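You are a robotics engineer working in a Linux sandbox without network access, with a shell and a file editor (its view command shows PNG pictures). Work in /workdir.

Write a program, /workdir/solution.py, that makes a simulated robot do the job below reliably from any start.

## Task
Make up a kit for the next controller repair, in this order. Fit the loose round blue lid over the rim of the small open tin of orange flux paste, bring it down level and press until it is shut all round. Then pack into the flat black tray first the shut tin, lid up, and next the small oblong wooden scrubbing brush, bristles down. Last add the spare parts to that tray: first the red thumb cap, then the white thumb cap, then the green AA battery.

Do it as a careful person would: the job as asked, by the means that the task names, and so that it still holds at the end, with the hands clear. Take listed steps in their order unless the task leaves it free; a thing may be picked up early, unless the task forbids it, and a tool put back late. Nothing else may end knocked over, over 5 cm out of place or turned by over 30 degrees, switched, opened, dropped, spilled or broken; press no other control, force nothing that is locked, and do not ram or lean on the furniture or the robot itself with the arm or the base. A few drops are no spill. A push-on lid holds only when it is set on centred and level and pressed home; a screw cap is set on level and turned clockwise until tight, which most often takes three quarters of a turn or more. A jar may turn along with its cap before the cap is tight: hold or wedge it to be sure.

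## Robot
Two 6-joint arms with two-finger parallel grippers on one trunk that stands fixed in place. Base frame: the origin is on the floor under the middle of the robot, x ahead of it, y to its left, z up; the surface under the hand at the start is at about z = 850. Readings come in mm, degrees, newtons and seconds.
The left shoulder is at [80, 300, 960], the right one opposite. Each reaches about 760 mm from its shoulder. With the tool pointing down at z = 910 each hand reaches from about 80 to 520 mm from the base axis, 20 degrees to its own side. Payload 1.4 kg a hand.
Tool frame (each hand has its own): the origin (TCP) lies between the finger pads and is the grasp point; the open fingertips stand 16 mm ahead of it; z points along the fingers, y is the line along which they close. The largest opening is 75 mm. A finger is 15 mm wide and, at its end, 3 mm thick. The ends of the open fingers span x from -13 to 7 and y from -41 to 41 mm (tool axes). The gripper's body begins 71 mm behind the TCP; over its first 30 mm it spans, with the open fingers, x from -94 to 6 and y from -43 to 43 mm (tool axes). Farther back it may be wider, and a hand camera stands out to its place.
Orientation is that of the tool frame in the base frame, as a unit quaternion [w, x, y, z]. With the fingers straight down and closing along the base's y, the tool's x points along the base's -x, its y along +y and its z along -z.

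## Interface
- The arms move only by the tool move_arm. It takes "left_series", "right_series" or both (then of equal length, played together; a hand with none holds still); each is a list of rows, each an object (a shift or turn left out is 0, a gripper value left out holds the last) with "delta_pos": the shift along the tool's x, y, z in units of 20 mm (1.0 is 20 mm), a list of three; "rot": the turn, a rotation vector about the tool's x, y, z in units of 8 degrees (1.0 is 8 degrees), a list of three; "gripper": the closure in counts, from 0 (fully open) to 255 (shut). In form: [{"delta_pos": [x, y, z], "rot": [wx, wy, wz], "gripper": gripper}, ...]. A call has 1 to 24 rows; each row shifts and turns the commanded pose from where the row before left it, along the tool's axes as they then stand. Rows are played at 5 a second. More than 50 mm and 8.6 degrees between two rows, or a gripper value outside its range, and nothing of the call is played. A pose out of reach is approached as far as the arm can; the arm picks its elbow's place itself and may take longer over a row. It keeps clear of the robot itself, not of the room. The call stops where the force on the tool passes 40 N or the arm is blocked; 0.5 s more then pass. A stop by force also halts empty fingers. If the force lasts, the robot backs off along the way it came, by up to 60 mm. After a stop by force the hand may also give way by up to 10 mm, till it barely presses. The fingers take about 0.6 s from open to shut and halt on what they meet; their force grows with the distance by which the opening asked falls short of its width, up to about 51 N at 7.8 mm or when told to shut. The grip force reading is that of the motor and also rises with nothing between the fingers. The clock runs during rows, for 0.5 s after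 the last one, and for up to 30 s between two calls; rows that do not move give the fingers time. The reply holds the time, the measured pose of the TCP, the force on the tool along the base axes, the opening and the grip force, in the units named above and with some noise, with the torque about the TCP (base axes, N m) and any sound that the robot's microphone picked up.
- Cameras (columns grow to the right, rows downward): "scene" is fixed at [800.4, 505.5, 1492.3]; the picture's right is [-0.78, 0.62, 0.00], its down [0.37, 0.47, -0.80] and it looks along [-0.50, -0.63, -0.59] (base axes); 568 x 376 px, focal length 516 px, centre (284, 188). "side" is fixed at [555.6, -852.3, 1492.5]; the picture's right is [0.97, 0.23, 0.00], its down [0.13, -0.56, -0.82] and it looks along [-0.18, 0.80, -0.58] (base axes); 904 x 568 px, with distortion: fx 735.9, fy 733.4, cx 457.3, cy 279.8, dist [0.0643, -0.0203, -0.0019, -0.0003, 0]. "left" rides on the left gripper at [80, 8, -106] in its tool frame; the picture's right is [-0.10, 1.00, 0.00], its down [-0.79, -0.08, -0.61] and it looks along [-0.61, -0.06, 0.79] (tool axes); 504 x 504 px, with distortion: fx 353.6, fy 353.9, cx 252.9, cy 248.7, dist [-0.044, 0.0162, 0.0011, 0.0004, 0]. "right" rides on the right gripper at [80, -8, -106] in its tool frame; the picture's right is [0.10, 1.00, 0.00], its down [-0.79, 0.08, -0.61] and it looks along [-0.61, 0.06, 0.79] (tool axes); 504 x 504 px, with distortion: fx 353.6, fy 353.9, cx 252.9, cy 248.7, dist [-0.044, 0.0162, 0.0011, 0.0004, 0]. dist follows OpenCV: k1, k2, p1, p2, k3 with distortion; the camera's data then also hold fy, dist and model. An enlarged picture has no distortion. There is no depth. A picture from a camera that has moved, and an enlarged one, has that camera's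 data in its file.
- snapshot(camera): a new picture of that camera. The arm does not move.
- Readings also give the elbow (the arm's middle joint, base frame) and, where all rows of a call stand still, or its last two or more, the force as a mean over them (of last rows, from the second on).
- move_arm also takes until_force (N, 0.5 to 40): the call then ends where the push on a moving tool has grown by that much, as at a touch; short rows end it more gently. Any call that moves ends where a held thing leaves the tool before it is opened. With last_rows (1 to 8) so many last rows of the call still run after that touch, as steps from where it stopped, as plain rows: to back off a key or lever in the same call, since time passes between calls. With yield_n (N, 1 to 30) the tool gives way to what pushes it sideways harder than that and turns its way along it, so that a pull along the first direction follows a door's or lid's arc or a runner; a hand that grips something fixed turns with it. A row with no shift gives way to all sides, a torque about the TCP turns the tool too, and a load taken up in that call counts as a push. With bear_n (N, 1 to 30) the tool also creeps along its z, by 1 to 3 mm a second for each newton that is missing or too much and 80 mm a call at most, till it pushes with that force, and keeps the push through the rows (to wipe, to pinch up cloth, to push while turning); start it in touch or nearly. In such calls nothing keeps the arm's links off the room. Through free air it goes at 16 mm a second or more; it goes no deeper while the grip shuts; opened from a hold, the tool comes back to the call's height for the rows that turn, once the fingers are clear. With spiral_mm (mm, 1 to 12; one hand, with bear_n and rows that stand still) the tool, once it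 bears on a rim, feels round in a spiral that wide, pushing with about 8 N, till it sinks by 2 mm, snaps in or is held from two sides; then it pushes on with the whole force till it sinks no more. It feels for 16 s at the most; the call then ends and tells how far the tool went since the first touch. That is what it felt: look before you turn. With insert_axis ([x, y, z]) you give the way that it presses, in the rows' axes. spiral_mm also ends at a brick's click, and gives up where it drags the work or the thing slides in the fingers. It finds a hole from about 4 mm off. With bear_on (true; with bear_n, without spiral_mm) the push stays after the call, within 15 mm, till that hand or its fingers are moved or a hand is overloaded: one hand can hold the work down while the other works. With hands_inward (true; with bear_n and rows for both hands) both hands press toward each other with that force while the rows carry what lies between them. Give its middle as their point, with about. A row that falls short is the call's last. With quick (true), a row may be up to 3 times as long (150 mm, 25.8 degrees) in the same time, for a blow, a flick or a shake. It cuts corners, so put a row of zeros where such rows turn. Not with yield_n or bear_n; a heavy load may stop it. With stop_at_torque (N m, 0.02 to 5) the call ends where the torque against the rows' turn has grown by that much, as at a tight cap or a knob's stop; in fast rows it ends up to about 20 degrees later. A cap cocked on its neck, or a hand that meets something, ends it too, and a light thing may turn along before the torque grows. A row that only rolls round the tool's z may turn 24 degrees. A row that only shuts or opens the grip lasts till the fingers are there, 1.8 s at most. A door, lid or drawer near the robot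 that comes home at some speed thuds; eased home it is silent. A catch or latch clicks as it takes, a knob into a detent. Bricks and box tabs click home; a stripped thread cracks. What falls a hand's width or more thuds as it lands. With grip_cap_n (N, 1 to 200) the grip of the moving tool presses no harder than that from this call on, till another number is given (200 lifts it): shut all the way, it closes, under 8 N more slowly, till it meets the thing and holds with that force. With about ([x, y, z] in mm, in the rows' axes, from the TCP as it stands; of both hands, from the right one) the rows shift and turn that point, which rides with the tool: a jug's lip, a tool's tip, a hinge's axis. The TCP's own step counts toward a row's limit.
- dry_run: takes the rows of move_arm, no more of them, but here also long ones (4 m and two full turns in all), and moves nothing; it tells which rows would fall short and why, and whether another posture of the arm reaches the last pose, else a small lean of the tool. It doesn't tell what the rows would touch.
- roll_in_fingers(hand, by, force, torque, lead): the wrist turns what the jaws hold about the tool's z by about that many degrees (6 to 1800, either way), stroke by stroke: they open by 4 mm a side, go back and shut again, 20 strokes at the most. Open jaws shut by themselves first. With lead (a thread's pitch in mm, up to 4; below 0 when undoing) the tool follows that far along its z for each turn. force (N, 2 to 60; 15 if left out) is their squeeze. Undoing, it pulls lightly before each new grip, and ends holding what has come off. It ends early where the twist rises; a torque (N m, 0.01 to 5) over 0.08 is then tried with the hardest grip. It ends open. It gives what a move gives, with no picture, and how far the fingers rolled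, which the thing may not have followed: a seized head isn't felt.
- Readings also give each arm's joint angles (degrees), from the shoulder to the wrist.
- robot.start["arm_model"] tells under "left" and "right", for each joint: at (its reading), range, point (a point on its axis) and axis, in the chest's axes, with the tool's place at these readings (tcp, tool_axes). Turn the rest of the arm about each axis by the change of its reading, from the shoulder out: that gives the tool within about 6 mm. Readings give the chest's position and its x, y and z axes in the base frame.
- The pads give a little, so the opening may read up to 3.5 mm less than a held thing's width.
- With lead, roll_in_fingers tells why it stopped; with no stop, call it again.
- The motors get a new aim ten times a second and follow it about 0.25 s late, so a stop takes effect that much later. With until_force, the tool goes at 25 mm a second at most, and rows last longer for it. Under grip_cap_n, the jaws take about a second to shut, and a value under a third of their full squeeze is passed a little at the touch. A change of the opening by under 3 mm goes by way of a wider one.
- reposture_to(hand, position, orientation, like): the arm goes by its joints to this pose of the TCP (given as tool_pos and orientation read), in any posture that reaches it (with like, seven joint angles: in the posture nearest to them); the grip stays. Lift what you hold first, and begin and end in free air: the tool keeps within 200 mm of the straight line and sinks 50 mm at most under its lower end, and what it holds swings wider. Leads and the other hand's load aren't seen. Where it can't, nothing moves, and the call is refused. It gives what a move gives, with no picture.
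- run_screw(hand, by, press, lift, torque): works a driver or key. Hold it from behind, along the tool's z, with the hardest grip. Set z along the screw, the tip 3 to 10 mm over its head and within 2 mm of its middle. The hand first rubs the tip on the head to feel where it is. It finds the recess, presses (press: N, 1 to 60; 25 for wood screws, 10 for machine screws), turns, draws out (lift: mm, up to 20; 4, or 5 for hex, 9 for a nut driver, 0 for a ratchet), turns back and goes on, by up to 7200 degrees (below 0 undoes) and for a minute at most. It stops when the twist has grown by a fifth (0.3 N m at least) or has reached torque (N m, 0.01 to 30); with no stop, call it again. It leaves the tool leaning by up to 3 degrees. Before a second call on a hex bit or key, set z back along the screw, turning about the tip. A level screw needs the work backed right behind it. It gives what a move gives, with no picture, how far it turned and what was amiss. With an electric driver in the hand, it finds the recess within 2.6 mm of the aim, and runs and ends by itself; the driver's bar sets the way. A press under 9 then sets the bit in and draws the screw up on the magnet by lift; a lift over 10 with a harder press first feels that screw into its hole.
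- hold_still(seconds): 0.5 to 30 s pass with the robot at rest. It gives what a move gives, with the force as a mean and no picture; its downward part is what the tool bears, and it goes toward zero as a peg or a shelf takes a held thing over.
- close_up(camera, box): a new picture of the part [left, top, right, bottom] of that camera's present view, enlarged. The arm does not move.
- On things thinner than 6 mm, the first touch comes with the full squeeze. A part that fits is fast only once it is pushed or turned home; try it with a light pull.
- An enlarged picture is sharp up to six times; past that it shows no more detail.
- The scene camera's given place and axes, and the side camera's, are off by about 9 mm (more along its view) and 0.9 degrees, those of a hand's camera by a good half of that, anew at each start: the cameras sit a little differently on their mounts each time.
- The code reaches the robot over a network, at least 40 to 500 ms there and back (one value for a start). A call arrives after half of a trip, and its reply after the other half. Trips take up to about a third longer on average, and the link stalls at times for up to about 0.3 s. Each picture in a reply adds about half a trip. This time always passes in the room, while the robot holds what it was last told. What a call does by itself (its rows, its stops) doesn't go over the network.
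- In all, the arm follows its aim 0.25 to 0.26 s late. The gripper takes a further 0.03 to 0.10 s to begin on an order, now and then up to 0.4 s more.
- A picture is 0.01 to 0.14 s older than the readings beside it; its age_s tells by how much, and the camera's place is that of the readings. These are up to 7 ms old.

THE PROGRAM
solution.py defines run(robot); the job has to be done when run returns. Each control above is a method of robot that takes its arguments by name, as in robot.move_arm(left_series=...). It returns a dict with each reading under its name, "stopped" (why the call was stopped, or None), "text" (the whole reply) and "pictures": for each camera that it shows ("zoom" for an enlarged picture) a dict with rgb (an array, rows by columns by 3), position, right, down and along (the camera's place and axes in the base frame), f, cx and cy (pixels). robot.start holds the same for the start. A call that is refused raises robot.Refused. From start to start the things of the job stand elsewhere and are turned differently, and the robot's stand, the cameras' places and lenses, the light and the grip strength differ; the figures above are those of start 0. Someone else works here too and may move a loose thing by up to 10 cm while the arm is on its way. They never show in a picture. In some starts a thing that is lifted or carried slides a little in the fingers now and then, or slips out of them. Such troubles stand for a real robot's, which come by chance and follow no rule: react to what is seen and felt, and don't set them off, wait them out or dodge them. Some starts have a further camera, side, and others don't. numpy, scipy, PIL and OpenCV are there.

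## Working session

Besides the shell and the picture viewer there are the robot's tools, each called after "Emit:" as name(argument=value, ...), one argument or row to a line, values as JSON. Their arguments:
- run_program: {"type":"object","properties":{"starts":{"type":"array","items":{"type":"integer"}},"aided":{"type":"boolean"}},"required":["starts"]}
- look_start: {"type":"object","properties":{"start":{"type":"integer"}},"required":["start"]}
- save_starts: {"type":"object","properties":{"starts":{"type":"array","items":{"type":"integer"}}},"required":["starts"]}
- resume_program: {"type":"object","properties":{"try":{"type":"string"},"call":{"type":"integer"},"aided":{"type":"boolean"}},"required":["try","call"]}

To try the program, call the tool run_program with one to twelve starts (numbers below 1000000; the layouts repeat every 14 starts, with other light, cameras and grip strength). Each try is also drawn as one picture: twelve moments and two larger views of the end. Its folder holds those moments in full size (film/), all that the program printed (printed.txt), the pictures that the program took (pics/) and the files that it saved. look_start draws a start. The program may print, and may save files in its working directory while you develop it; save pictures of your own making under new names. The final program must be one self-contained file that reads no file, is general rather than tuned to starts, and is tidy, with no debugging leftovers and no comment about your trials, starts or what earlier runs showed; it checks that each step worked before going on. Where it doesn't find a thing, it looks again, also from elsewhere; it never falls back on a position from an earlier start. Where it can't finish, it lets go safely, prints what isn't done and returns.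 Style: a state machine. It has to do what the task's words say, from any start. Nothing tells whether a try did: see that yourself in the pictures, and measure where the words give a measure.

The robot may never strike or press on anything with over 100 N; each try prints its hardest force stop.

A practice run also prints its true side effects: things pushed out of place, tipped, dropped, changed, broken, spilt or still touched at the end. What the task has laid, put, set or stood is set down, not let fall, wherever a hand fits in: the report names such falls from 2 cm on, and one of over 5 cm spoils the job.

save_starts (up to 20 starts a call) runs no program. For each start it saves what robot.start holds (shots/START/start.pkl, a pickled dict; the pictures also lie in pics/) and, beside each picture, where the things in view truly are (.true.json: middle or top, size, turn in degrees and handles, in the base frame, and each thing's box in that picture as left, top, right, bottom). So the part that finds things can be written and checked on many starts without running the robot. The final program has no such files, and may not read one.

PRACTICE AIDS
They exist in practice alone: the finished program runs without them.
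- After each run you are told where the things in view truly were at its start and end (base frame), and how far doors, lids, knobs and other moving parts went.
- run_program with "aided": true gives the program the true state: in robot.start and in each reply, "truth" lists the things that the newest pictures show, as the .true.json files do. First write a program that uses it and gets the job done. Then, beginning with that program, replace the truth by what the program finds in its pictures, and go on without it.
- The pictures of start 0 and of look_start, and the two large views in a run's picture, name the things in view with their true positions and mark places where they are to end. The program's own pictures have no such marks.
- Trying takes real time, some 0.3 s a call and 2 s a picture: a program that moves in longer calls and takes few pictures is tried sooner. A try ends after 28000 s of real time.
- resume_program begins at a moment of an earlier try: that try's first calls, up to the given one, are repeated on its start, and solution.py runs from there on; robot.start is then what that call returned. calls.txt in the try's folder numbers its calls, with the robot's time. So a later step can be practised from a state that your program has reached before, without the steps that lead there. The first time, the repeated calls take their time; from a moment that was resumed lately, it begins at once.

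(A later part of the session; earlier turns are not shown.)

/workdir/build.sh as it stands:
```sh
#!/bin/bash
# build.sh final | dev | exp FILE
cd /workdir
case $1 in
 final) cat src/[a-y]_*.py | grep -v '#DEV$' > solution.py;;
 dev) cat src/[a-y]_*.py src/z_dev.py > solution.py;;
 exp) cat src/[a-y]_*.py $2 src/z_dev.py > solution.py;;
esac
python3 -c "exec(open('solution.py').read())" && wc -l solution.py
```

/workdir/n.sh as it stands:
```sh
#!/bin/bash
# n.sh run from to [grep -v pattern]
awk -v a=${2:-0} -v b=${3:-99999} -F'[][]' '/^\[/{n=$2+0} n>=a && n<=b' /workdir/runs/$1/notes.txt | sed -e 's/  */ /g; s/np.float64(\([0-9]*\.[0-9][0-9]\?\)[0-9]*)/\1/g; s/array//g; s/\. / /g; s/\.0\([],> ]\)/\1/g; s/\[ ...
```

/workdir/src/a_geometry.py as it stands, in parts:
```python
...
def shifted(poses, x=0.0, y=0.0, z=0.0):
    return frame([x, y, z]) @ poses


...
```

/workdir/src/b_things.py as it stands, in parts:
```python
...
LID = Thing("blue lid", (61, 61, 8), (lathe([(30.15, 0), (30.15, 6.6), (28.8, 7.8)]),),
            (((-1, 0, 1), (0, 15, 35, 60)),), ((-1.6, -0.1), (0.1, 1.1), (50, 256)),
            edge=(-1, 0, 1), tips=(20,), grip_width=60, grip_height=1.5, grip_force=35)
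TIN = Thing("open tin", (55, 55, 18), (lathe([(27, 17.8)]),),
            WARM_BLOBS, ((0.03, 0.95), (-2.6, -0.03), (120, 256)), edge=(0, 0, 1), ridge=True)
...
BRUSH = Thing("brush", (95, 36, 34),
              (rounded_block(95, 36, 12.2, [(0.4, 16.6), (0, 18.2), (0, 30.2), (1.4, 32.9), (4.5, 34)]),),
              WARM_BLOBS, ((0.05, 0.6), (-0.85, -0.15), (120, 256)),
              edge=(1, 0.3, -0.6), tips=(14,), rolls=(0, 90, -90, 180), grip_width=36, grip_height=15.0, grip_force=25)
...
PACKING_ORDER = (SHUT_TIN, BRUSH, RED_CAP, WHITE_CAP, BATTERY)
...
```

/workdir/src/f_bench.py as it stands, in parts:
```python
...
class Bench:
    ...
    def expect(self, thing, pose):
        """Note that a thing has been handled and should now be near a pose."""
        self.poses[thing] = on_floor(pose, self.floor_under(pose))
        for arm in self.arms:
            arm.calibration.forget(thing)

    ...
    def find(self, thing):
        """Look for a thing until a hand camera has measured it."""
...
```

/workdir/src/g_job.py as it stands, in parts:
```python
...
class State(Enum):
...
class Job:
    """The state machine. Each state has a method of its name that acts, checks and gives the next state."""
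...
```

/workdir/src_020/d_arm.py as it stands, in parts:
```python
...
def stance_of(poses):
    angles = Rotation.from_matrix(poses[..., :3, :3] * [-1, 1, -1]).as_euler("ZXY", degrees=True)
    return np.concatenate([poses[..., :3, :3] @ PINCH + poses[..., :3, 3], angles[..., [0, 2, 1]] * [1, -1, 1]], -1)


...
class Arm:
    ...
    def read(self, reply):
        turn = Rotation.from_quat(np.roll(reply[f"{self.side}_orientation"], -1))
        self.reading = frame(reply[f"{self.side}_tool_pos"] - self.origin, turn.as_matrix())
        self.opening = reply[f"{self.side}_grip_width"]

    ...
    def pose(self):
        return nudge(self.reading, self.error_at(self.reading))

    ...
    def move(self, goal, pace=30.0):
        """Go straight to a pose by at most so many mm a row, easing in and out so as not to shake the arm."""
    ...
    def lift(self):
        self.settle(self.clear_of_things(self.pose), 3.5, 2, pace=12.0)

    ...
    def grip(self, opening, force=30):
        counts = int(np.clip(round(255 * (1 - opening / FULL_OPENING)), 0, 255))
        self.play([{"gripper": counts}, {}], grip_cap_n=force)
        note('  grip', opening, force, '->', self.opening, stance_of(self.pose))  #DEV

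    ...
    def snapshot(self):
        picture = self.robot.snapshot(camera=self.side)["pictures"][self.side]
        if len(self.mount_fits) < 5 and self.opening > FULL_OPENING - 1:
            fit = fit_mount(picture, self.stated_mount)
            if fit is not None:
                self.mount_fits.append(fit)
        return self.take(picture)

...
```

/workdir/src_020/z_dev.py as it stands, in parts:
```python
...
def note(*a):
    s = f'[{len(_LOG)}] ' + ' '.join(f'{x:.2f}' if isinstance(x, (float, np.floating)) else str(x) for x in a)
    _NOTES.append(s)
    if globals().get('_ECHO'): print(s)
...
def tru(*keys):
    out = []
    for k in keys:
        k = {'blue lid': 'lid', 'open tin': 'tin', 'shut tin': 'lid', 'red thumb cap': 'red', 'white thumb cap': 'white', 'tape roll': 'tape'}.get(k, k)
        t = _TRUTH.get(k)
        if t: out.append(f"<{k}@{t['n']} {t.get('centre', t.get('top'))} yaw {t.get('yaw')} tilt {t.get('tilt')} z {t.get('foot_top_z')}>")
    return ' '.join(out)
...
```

```bash
cd /workdir && cat > ro.py <<'E'
import sys,re,glob
for f in sorted(glob.glob(f'runs/{sys.argv[1]}*/notes.txt')):
    print(f); L=open(f).read().split('\n'); n=0
    for i,l in enumerate(L):
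        if 'ROLLED' in l:
            nx=next((m for m in L[i+1:] if 'brush@' in m),''); g=[m for m in L[:i] if 'grip 0 25' in m][-1]
            num=lambda s:[round(float(x)) for x in re.findall(r'-?\d+\.?\d*',s)]
            a=num(l); b=num(nx[nx.find('<brush'):]); gg=num(g); op=num(next(m for m in L[i:] if ' grip' in m))
            n+=1
            if n<=int(sys.argv[2]): print(f' {a[0]} w {gg[3]} gz {gg[6]} lean {gg[8]} | hand z {a[3]} roll {a[6]} open z {op[6]} | brush z {a[10]-850} low {a[13]-850} tilt {a[12]} -> {b[5]} dx {b[1]-a[8]}')
E
python3 ro.py 024 9
```

```text
runs/024_start2/notes.txt
 183 w 34 gz 34 lean 45 | hand z 25 roll -76 open z 35 | brush z 23 low -1 tilt 8 -> 180 dx 29
 214 w 27 gz 32 lean 35 | hand z 27 roll 76 open z 34 | brush z 25 low -3 tilt 101 -> 90 dx -8
 246 w 33 gz 29 lean 35 | hand z 25 roll 76 open z 35 | brush z 25 low -2 tilt 14 -> 180 dx 54
 349 w 28 gz 32 lean 35 | hand z 27 roll -76 open z 36 | brush z 24 low -2 tilt 102 -> 90 dx -7
 375 w 34 gz 28 lean 35 | hand z 26 roll -76 open z 35 | brush z 24 low -1 tilt 11 -> 180 dx 27
 401 w 27 gz 30 lean 40 | hand z 27 roll 76 open z 35 | brush z 25 low -3 tilt 100 -> 90 dx -9
runs/024_start3/notes.txt
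 64 w 28 gz 29 lean 25 | hand z 24 roll 76 open z 35 | brush z 24 low -2 tilt 103 -> 90 dx -9
 87 w 33 gz 25 lean 25 | hand z 24 roll 76 open z 34 | brush z 24 low -1 tilt 14 -> 180 dx 60
 117 w 28 gz 28 lean 25 | hand z 24 roll -76 open z 34 | brush z 23 low -2 tilt 103 -> 90 dx -10
 142 w 33 gz 31 lean 25 | hand z 26 roll -76 open z 34 | brush z 24 low -2 tilt 14 -> 180 dx 53
 170 w 27 gz 29 lean 25 | hand z 25 roll 76 open z 35 | brush z 24 low -2 tilt 102 -> 90 dx -9
 196 w 33 gz 31 lean 25 | hand z 25 roll 76 open z 35 | brush z 24 low -2 tilt 14 -> 180 dx 59
 228 w 27 gz 30 lean 25 | hand z 25 roll -76 open z 35 | brush z 24 low -2 tilt 103 -> 90 dx -11
 272 w 35 gz 28 lean 25 | hand z 24 roll -76 open z 34 | brush z 23 low -1 tilt 11 -> 180 dx 49
 298 w 28 gz 28 lean 25 | hand z 25 roll 76 open z 36 | brush z 24 low -2 tilt 101 -> 90 dx -9
runs/024_start4/notes.txt
 103 w 33 gz 37 lean 45 | hand z 27 roll -76 open z 36 | brush z 25 low -2 tilt 12 -> 180 dx 21
 128 w 28 gz 30 lean 35 | hand z 27 roll -76 open z 36 | brush z 24 low -2 tilt 101 -> 90 dx -9
 154 w 33 gz 32 lean 35 | hand z 27 roll -77 open z 36 | brush z 24 low -1 tilt 12 -> 180 dx 29
 185 w 28 gz 29 lean 35 | hand z 28 roll 76 open z 36 | brush z 25 low -3 tilt 101 -> 90 dx -10
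 207 w 34 gz 27 lean 35 | hand z 27 roll 76 open z 36 | brush z 25 low -2 tilt 13 -> 180 dx 60
 235 w 27 gz 29 lean 35 | hand z 27 roll -76 open z 36 | brush z 25 low -2 tilt 101 -> 90 dx -10
 262 w 34 gz 28 lean 35 | hand z 27 roll -76 open z 35 | brush z 24 low -2 tilt 13 -> 180 dx 30
 320 w 27 gz 29 lean 35 | hand z 28 roll 76 open z 36 | brush z 25 low -2 tilt 102 -> 90 dx -11
runs/024_start5/notes.txt
 160 w 27 gz 39 lean 46 | hand z 26 roll -76 open z 38 | brush z 25 low -2 tilt 100 -> 90 dx -7
 185 w 34 gz 25 lean 35 | hand z 28 roll -77 open z 38 | brush z 24 low -1 tilt 13 -> 180 dx 43
 220 w 28 gz 28 lean 35 | hand z 28 roll -76 open z 38 | brush z 24 low -2 tilt 101 -> 90 dx -9
 245 w 33 gz 27 lean 35 | hand z 28 roll -77 open z 37 | brush z 24 low -1 tilt 13 -> 180 dx 43
 272 w 27 gz 28 lean 40 | hand z 28 roll -77 open z 37 | brush z 25 low -3 tilt 101 -> 90 dx -10
 299 w 33 gz 30 lean 35 | hand z 28 roll -76 open z 37 | brush z 24 low -1 tilt 13 -> 180 dx 41
 332 w 27 gz 30 lean 40 | hand z 25 roll 76 open z 36 | brush z 26 low -3 tilt 100 -> 90 dx -11
 364 w 34 gz 30 lean 35 | hand z 26 roll 76 open z 35 | brush z 26 low 0 tilt 14 -> 180 dx 52
 394 w 34 gz 27 lean 35 | hand z 26 roll 76 open z 37 | brush z 26 low -3 tilt 101 -> 90 dx -7
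```

```bash
cd /workdir && W=170 ./n.sh 024_start3 84 93; cat > x7.py <<'E'


# ---- release test
_rng = np.random.default_rng()
_count = [0]
def _find_lid(self):
    self.bench.find(LID); self.bench.find(TIN)
    self.tin_shut = True; self.packed = [t for t in PACKING_ORDER if t is not BRUSH]
    return State.FIND_NEXT
def _carry2(self):
    self.bench.toppled_brush = self.arm.load_pose
    return State.ROLL_BRUSH
def _let_go2(self, retreat=0.0):
    arm = self.arm; R = self.bench.robot
    def look(what):
        R.snapshot(camera=arm.side); note('  ' + what, stance_of(arm.pose), tru('brush'))
    look('ROLLED')
    self.bench.expect(arm.load, arm.load_pose)
    arm.grip(50); arm.load = None; look('OPEN')
    for _ in range(3):
        arm.move(shifted(arm.pose, *-12 * arm.pose[:2, 2]), pace=4.0); look('BACK')
    arm.lift(); look('LIFT'); arm.grip(75)
    _count[0] += 1
    if _count[0] >= 3: self.packed.append(BRUSH)
Job.find_lid, Job.carry, Job.let_go = _find_lid, _carry2, _let_go2
Job.inspect = lambda self: State.DONE
E
./build.sh exp x7.py
```

```text
[84] move right [480 -339.9 68 -95.4 -0 74] off [-0.8 -1.2 -2.3 0.1 0.2 -0.7] F [-0.4 0.3 -0.4] w 33.40
[85] move right [480 -339.9 43 -95.4 -0 74] off [-0.8 -0.3 -0.5 -0.6 -0.5 -0.3] F [-1.1 -0.3 1.8] w 33.40
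[86] move right [480 -339.9 16 -95.4 -0 74] off [4.3 -0.1 7.9 1.1 0.7 1.8] F [-1.9 0.5 3.8] w 33.40
[87] ROLLED [484.3 -340 23.9 -94.3 0.7 75.8] <brush@87 [486 -330 874] yaw -71 tilt 14 z [849 899]>
[88] grip 50 30 -> 50.70 [487.3 -340.4 34.5 -93.8 1.2 77.9]
[89] move right [453.2 -337.4 34.5 -93.8 1.2 77.9] off [3.9 -0.3 -0.3 -0.3 -0 -0.4] F [2.9 0.7 -0.2] w 50.30
[90] move right [457 -337.7 60 -94.1 1.2 77.5] off [-3.7 1.2 -1.9 0.4 0.2 -0.3] F [0.9 -0.6 -3.8] w 50.60
[91] move right [457 -337.7 60 -94.1 1.2 77.5] off [-1.3 0.2 0 -0.7 -0.9 -0.1] F [-1.5 2.1 -2.2] w 50.60
[92] grip 75.00 30 -> 75.10 [455.5 -337.6 59.1 -94.8 0.3 77.2]
[92] == FIND_NEXT brush
1581 solution.py
```

Emit:
run_program(
  starts=[3],
  aided=true,
)

```text
start 3: the program ran to its end; ended at 215 s after 118 calls; force stops 0; side effects: none; picture: runs/025_start3/film.png
truly, at the start (base frame, mm): flux tin middle [512.0, -178.0, 859.0], turned 131.0 degrees; board tray top [570.0, -20.0, 852.0], turned -90.0 degrees; board brush middle [510.0, -286.0, 867.0], turned 7.0 degrees; spare thumb cap middle [458.0, 118.0, 859.0], turned -40.0 degrees; spare thumb cap middle [368.0, 77.0, 859.0], turned 70.0 degrees; aa battery middle [371.0, 19.0, 857.0], turned -139.0 degrees; flux tin lid middle [420.0, -160.0, 854.0], turned -90.0 degrees; insulating tape middle [420.0, -90.0, 859.0], turned -90.0 degrees; rubber stamp middle [615.0, 335.0, 889.0], turned -90.0 degrees; sponge middle [600.0, 170.0, 866.0]; repair ticket middle [587.0, 450.0, 850.0], turned -90.0 degrees; ink pad middle [700.0, 445.0, 858.0], turned -90.0 degrees; scrap tray middle [720.0, 250.0, 867.0], turned -90.0 degrees; worn joystick module middle [723.0, 272.0, 863.0], turned -90.0 degrees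; new joystick module middle [696.0, 160.0, 863.0], turned -90.0 degrees; worn joystick module middle [723.0, 233.0, 863.0], turned -50.0 degrees
truly, at the end (base frame, mm): flux tin middle [512.0, -178.0, 859.0], turned 131.0 degrees; board tray top [570.0, -20.0, 852.0], turned -90.0 degrees; board brush middle [546.0, -324.0, 867.0], turned -70.0 degrees; spare thumb cap middle [458.0, 118.0, 859.0], turned -40.0 degrees; spare thumb cap middle [368.0, 77.0, 859.0], turned 70.0 degrees; aa battery middle [371.0, 19.0, 857.0], turned -139.0 degrees; flux tin lid middle [420.0, -160.0, 854.0], turned -90.0 degrees; insulating tape middle [420.0, -90.0, 859.0], turned -90.0 degrees; repair ticket middle [587.0, 450.0, 850.0], turned -90.0 degrees; flux brush middle [768.0, -300.0, 855.0], turned -88.0 degrees; board tray middle [570.0, -20.0, 856.0], turned -90.0 degrees; rubber stamp middle [615.0, 335.0, 889.0], turned -90.0 degrees; tweezers middle [641.0, -668.0, 853.0], turned -90.0 degrees; pry tool middle [666.0, -655.0, 852.0], turned -94.0 degrees; tweezers leg middle [646.0, -670.0, 853.0], turned to -0.0 degrees (shut 0.0, open 4.0); screw tray middle [774.0, -548.0, 854.0], turned -90.0 degrees
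truly, parts that move: flux remover spray trigger turns from 0 (shut) to 20 (open) degrees: -0 at the start, -0 to -0 on the way, -0 at the end; tweezers leg turns from 0 (shut) to 4 (open) degrees: -0 at the start, -0 to -0 on the way, -0 at the end
calls 118 pics 43 cpu 18
```

```bash
cd /workdir && W=170 ./n.sh 025_start3 | grep "ROLLED\|OPEN\|BACK\|LIFT"
```

```text
[37] ROLLED [485.5 -338.6 24.4 83.1 1.6 -75.8] <brush@37 [488 -338 875] yaw 61 tilt 77 z [849 901]>
[39] OPEN [488.1 -338.9 33.2 83.5 1.2 -77.6] <brush@39 [515 -354 867] yaw 60 tilt 0 z [850 884]>
[41] BACK [478.9 -337.5 33.6 82.4 2.4 -77.7] <brush@41 [515 -354 867] yaw 60 tilt 0 z [850 884]>
[43] BACK [466.9 -336 33.8 82 2.5 -77.5] <brush@43 [515 -354 867] yaw 60 tilt 0 z [850 884]>
[45] BACK [455 -334.1 33.2 82.8 2 -77.2] <brush@45 [515 -354 867] yaw 60 tilt 0 z [850 884]>
[47] LIFT [452.5 -333.8 60.2 82.1 2.3 -77.2] <brush@47 [515 -354 867] yaw 60 tilt 0 z [850 884]>
[70] ROLLED [483.3 -360.5 24.3 81.3 0.6 -75.7] <brush@70 [489 -359 874] yaw 58 tilt 77 z [848 900]>
[72] OPEN [486.1 -360.9 33.4 79.9 1.6 -77.5] <brush@72 [498 -365 872] yaw 62 tilt 52 z [847 896]>
[74] BACK [475.9 -360.1 33.7 80.1 1.4 -77.7] <brush@74 [493 -363 871] yaw 62 tilt 61 z [847 895]>
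[76] BACK [464 -358.2 33.7 80.2 1.5 -77.7] <brush@76 [491 -363 867] yaw 66 tilt 77 z [846 889]>
[78] BACK [453 -356.8 33.6 80 1.6 -77.4] <brush@78 [491 -363 867] yaw 66 tilt 77 z [846 889]>
[80] LIFT [450.4 -356.6 58.6 80.3 1.2 -77.1] <brush@80 [491 -363 867] yaw 66 tilt 77 z [846 889]>
[107] ROLLED [484.3 -361.3 23.7 -98.3 0.1 75.9] <brush@107 [490 -344 876] yaw -73 tilt 6 z [853 898]>
[109] OPEN [487.1 -362.2 34.8 -98.4 0.1 78.6] <brush@109 [546 -324 867] yaw -70 tilt 180 z [850 884]>
[111] BACK [478.8 -360.9 35 -97.3 0.9 78.4] <brush@111 [546 -324 867] yaw -70 tilt 180 z [850 884]>
[113] BACK [466.8 -357.9 34.6 -97.6 0.8 78.1] <brush@113 [546 -324 867] yaw -70 tilt 180 z [850 884]>
[115] BACK [453 -355.7 33.3 -98.3 -0.1 77.2] <brush@115 [546 -324 867] yaw -70 tilt 180 z [850 884]>
[117] LIFT [449.9 -355.1 59.6 -96.9 1.1 77.4] <brush@117 [546 -324 867] yaw -70 tilt 180 z [850 884]>
```

```bash
cd /workdir && ls && wc -l src/* && cat build.sh && cat src/g_job.py
```

```text
build.sh
cam0.py
dev.py
e1.py
e10.py
e11.py
e12.py
e13.py
e14.py
e15.py
e16.py
e17.py
e18.py
e19.py
e2.py
e20.py
e21.py
e22.py
e23.py
e24.py
e25.py
e26.py
e27.py
e28.py
e29.py
e3.py
e30.py
e31.py
e32.py
e33.py
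e4.py
e40.py
e41.py
e42.py
e43.py
e44.py
e5.py
e6.py
e7.py
e8.py
e9.py
ed.py
fit0.py
k0.py
lib0.py
n.sh
pics
pv.py
pw.py
ro.py
rp.py
runs
sheet.py
shots
sm.py
solution.py
src
src_018
src_020
src_v1
start0
t1.py
t10.py
t2.py
t3.py
t4.py
t5.py
t6.py
t7.py
t8.py
t9.py
tl.py
v
views
x1.py
x2.py
x3.py
x4.py
x5.py
x6.py
x7.py
  115 src/a_geometry.py
   70 src/b_things.py
  348 src/c_vision.py
  323 src/d_arm.py
  191 src/e_plan.py
  166 src/f_bench.py
  292 src/g_job.py
   50 src/z_dev.py
 1555 total
#!/bin/bash
# build.sh final | dev | exp FILE
cd /workdir
case $1 in
 final) cat src/[a-y]_*.py | grep -v '#DEV$' > solution.py;;
 dev) cat src/[a-y]_*.py src/z_dev.py > solution.py;;
 exp) cat src/[a-y]_*.py $2 src/z_dev.py > solution.py;;
esac
python3 -c "exec(open('solution.py').read())" && wc -l solution.py
# ---------------------------------------------------------------------------- the job


class State(Enum):
    SURVEY = auto()
    FIND_LID = auto()
    FIND_NEXT = auto()
    APPROACH = auto()
    GRASP = auto()
    ALIGN_LID = auto()
    FIT_LID = auto()
    PRESS_LID = auto()
    CHECK_LID = auto()
    ROLL_BRUSH = auto()
    CARRY = auto()
    SET_DOWN = auto()
    INSPECT = auto()
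    RECOVER = auto()
    GIVE_UP = auto()
    DONE = auto()


class Job:
    """The state machine. Each state has a method of its name that acts, checks and gives the next state."""

    MOST_VISITS = 16     # of one state for one thing
    MOST_SETBACKS = 6    # with one thing

    def __init__(self, robot):
        self.troubles = (Setback, robot.Refused)
        self.bench = Bench(robot)
        self.arm = self.bench.arms[0]
        self.thing = LID
        self.hold = self.goal = None
        self.tray_known = self.tin_shut = self.has_fallen = False
        self.packed = []
        self.visits = Counter()

    def run(self):
        state = State.SURVEY
        while state is not State.DONE:
            self.visits[state, self.thing] += 1
            if self.visits[state, self.thing] > (self.MOST_SETBACKS if state is State.RECOVER else self.MOST_VISITS):
                state = State.GIVE_UP
            note('==', state.name, self.thing.name)  #DEV
            try:
                state = getattr(self, state.name.lower())()
            except self.troubles as trouble:
                note('SETBACK', trouble, tru(self.thing.name))  #DEV
                print(f"{state.name}: {trouble}")
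                state = State.RECOVER

    def resume(self):
        return State.SURVEY if not self.tray_known else State.FIND_NEXT if self.tin_shut else State.FIND_LID

    def waiting(self):
        return [thing for thing in PACKING_ORDER if thing not in self.packed]

    def grasps_on(self, thing):
        if self.arm.load is thing:
            return [Grasp(self.arm, self.arm.hold)]
        return plan_grasps(self.bench.arms, thing, self.bench.poses[thing], self.bench.obstacles(thing))

    def plan(self):
        """The grasp on the present thing and the pose that it is to go to, chosen to suit each other."""
        bench = self.bench
        if self.thing is LID:
            options = [(grasp, *plan_seat(grasp.arm, grasp.hold, bench.poses[TIN], bench.obstacles(LID, TIN)))
                       for grasp in self.grasps_on(LID)]
            return min(options, key=lambda option: option[0].cost + option[2])[:2]
        things = [thing for thing in self.waiting() if thing in bench.poses]
        return plan_packing([Slots(thing, self.grasps_on(thing), bench.tray, bench.obstacles(*things[:rank + 1]))
                             for rank, thing in enumerate(things)])

    def hindrance(self):
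        """How much other things are in the way of the chosen grasp."""
        hand = self.bench.poses[self.thing] @ self.hold
        return crowding(hand[None], approach_opening(self.thing), self.bench.obstacles(self.thing))[0]

    def let_go(self, retreat=0.0):
        arm = self.arm
        self.bench.expect(arm.load, arm.load_pose)
        arm.grip(max(release_opening(arm.load), arm.opening + 10))
        arm.load = None
        if retreat:
            arm.move(shifted(arm.pose, *-retreat * arm.pose[:2, 2]), pace=4.0)
        arm.lift()
        arm.grip(FULL_OPENING)

    def lower_to(self, place):
        """Take the load over a place and bring it gently down there."""
        arm = self.arm
        arm.travel(arm.clear_of_things(place @ arm.hold))
        arm.check_load()
        arm.settle(shifted(place, z=TRAY_HEIGHT + 5) @ arm.hold, 2.5)
        arm.move(shifted(place, z=3) @ arm.hold, pace=6.0)
        arm.settle(shifted(place, z=-1) @ arm.hold, 1.5, 2, pace=3.0)
        note('  down', place_of(arm.load_pose), tru(arm.load.name))  #DEV

    def free_hand(self):
        """Put back what the hand still holds, and lift it clear."""
        arm = self.arm
        arm.wait()
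        if arm.has_load():
            self.lower_to(self.bench.poses[arm.load])
            self.let_go()
        elif arm.load:
            self.bench.expect(arm.load, arm.load_pose)
            self.has_fallen = arm.load is not LID
            arm.load = None
        arm.lift()
        arm.grip(FULL_OPENING)

    # The states

    def survey(self):
        self.tray_known = self.bench.survey(() if self.tin_shut else (LID, TIN, TAPE, *PACKING_ORDER[1:]))
        if not self.tray_known:
            raise Setback("the tray was not found")
        return self.resume()

    def find_lid(self):
        """Find the lid, and the tin too unless the lid lies on it."""
        bench, self.thing = self.bench, LID
        bench.find(LID)
        if TIN not in bench.poses or LID not in bench.askew:
            bench.find(TIN)
        return State.APPROACH

    def find_next(self):
        """Find the next thing to pack. This also checks each set-down; what fell in is set down anew."""
        if not self.waiting():
            return State.INSPECT
        self.thing = self.waiting()[0]
        self.bench.find(self.thing)
        if self.thing is SHUT_TIN and self.bench.poses[SHUT_TIN][2, 3] < -LID_SEAT / 2:
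            return State.CHECK_LID
        has_fallen, self.has_fallen = self.has_fallen, False
        if not self.bench.is_packed(self.thing) or has_fallen and self.visits[State.RECOVER, self.thing] < 3:
            return State.APPROACH
        self.packed.append(self.thing)
        return State.FIND_NEXT

    def approach(self):
        """Hover just over the thing and look again, as it or its neighbours may have been moved meanwhile."""
        thing, bench = self.thing, self.bench
        grasp, _ = self.plan()
        self.arm, self.hold = grasp.arm, grasp.hold
        expected, hindrance = bench.poses[thing], self.hindrance()
        note('  slack', self.arm.linkage.slack(expected @ self.hold), 'hindrance', hindrance)  #DEV
        if self.arm.linkage.slack(expected @ self.hold) < -thing.size[0] / 4:
            raise Setback(f"the {thing.name} is out of reach")
        bench.park(but=self.arm)
        self.arm.travel(shifted(expected, z=thing.size[2] - thing.grip_height + 18) @ self.hold)
        if not bench.see(self.arm, thing):
            return self.resume()
        as_planned = norm(twist_between(expected, bench.poses[thing])) < 8 and self.hindrance() < hindrance + 6
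        return State.GRASP if as_planned else State.APPROACH

    def grasp(self):
        thing, arm, place = self.thing, self.arm, self.bench.poses[self.thing]
        hand = place @ self.hold
        arm.grip(approach_opening(thing))
        arm.settle(shifted(hand, z=thing.size[2] - thing.grip_height + 5), 2.5)
        arm.move(shifted(hand, z=3), pace=6.0)
        arm.settle(hand, 1.3, pace=3.0)
        arm.grip(0, thing.grip_force)
        if arm.opening > thing.grip_width + 8:
            arm.grip(approach_opening(thing))
            raise Setback(f"the fingers have met more than the {thing.name}")
        hold = inv(place) @ arm.pose
        arm.load, arm.hold = thing, squared(hold) if thing.oblong else hold
        if thing is BRUSH and self.bench.toppled_brush is not None:
            return State.ROLL_BRUSH
        arm.check_load()
        if thing is LID and place[2, 3] > LID_SEAT - 4 and tilt_of(place) < 5:
            return State.PRESS_LID
        arm.lift()
        arm.check_load()
        return State.ALIGN_LID if thing is LID else State.CARRY

    def align_lid(self):
        """Bring the lid over the tin, and see both in the hand camera."""
        arm, bench = self.arm, self.bench
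        _, self.goal = self.plan()
        hover = arm.clear_of_things(self.goal @ arm.hold)
        for distance, direction in ((12, 0), (70, -100), (70, 100)):
            arm.travel(shifted(hover, *distance * toward(stance_of(hover)[HEADING] + direction)))
            arm.check_load()
            if bench.see(arm, TIN):
                return State.FIT_LID if apart(arm.load_pose, bench.poses[TIN]) < 25 else State.ALIGN_LID
        raise Setback("the tin is not to be seen from the hand that holds the lid")

    def fit_lid(self):
        """Look once more from close by, hook the lid over the rim and bring it down level."""
        arm, bench = self.arm, self.bench
        arm.settle(level_frame(*bench.poses[TIN][:2, 3], TIN.size[2] + 16, yaw_of(self.goal)) @ arm.hold, 2.0)
        arm.check_load()
        if not bench.examine(arm, TIN, bench.poses[TIN]):
            return State.ALIGN_LID
        seat = level_frame(*bench.poses[TIN][:2, 3], LID_SEAT, yaw_of(self.goal))
        above, hooked, *rest = plan_hooking(arm, seat, bench.obstacles(LID, TIN))
        arm.settle(above @ arm.hold, 1.2, pace=5.0)
        note('  hook above', tru('lid', 'tin'))  #DEV
        arm.settle(hooked @ arm.hold, 1.2, pace=2.0)
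        note('  hook down', tru('lid', 'tin'))  #DEV
        for pose in rest:
            arm.move(pose @ arm.hold, pace=1.5)
            note('  hook', tru('lid', 'tin'))  #DEV
        bench.expect(TIN, arm.load_pose)
        return State.PRESS_LID

    def press_lid(self):
        """Press harder step by step until the lid snaps, as long as it lies level and goes down."""
        arm = self.arm
        for force, highest in ((8, LID_SEAT + 2.5), (19, LID_SEAT + 1.2), (28, LID_SEAT + 1.2)):
            if arm.press(force):
                break
            arm.check_load()
            if arm.load_pose[2, 3] > highest or tilt_of(arm.load_pose) > 5:
                arm.lift()
                return State.ALIGN_LID
        self.let_go()
        self.bench.expect(SHUT_TIN, self.bench.poses.pop(LID))
        return State.CHECK_LID

    def check_lid(self):
        """See from above that the lid lies level and at the height that it has on the shut tin."""
        bench = self.bench
        bench.find(SHUT_TIN)
        self.tin_shut = SHUT_TIN not in bench.askew
        if self.tin_shut:
            bench.poses.pop(TIN, None)
        else:
            bench.expect(LID, bench.poses.pop(SHUT_TIN))
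        return self.resume()

    def roll_brush(self):
        """Give the toppled brush most of a quarter turn toward its bristles, and let it settle on the bench."""
        arm = self.arm
        hand = plan_rolling(arm, self.bench.toppled_brush, self.bench.obstacles(BRUSH))
        arm.travel(shifted(hand, z=40))
        arm.settle(shifted(hand, z=15), 2.0)
        arm.move(shifted(hand, z=-12), pace=3.0)   # the soft wrist turns this into a light touch
        self.let_go(retreat=35)
        return State.FIND_NEXT

    def carry(self):
        """Take the load to the near side of the tray, and see where the tray and its contents are."""
        arm, centre = self.arm, self.bench.tray[:2, 3]
        heading = bearing(centre - arm.base)
        yaw = heading - stance_of(arm.hold)[HEADING]
        arm.travel(level_frame(*centre - 80 * toward(heading), CARRY_HEIGHT, yaw) @ arm.hold)
        self.tray_known = self.bench.see_tray(arm, centre)
        if not self.tray_known:
            raise Setback("the tray is not to be seen")
        return State.SET_DOWN if norm(self.bench.tray[:2, 3] - centre) < 30 else State.CARRY

    def set_down(self):
        _, self.goal = self.plan()
        note('slot', place_of(self.goal))  #DEV
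        self.lower_to(self.goal)
        self.let_go()
        return State.FIND_NEXT

    def inspect(self):
        """See that all of the kit still lies in the tray, and take the hands clear."""
        for thing in reversed(PACKING_ORDER):
            self.bench.find(thing)
            if not self.bench.is_packed(thing):
                self.packed.remove(thing)
        if self.waiting():
            return State.FIND_NEXT
        self.bench.park()
        print("The kit is made up.")
        return State.DONE

    def recover(self):
        self.free_hand()
        return self.resume()

    def give_up(self):
        for step in (self.free_hand, self.free_hand, self.bench.park):
            with suppress(*self.troubles):
                step()
        undone = [f"pack the {thing.name}" for thing in self.waiting()]
        print("Not done:", ", ".join(["shut the tin"] * (not self.tin_shut) + undone) or "the last check of the kit")
        return State.DONE


def run(robot):
    Job(robot).run()
```

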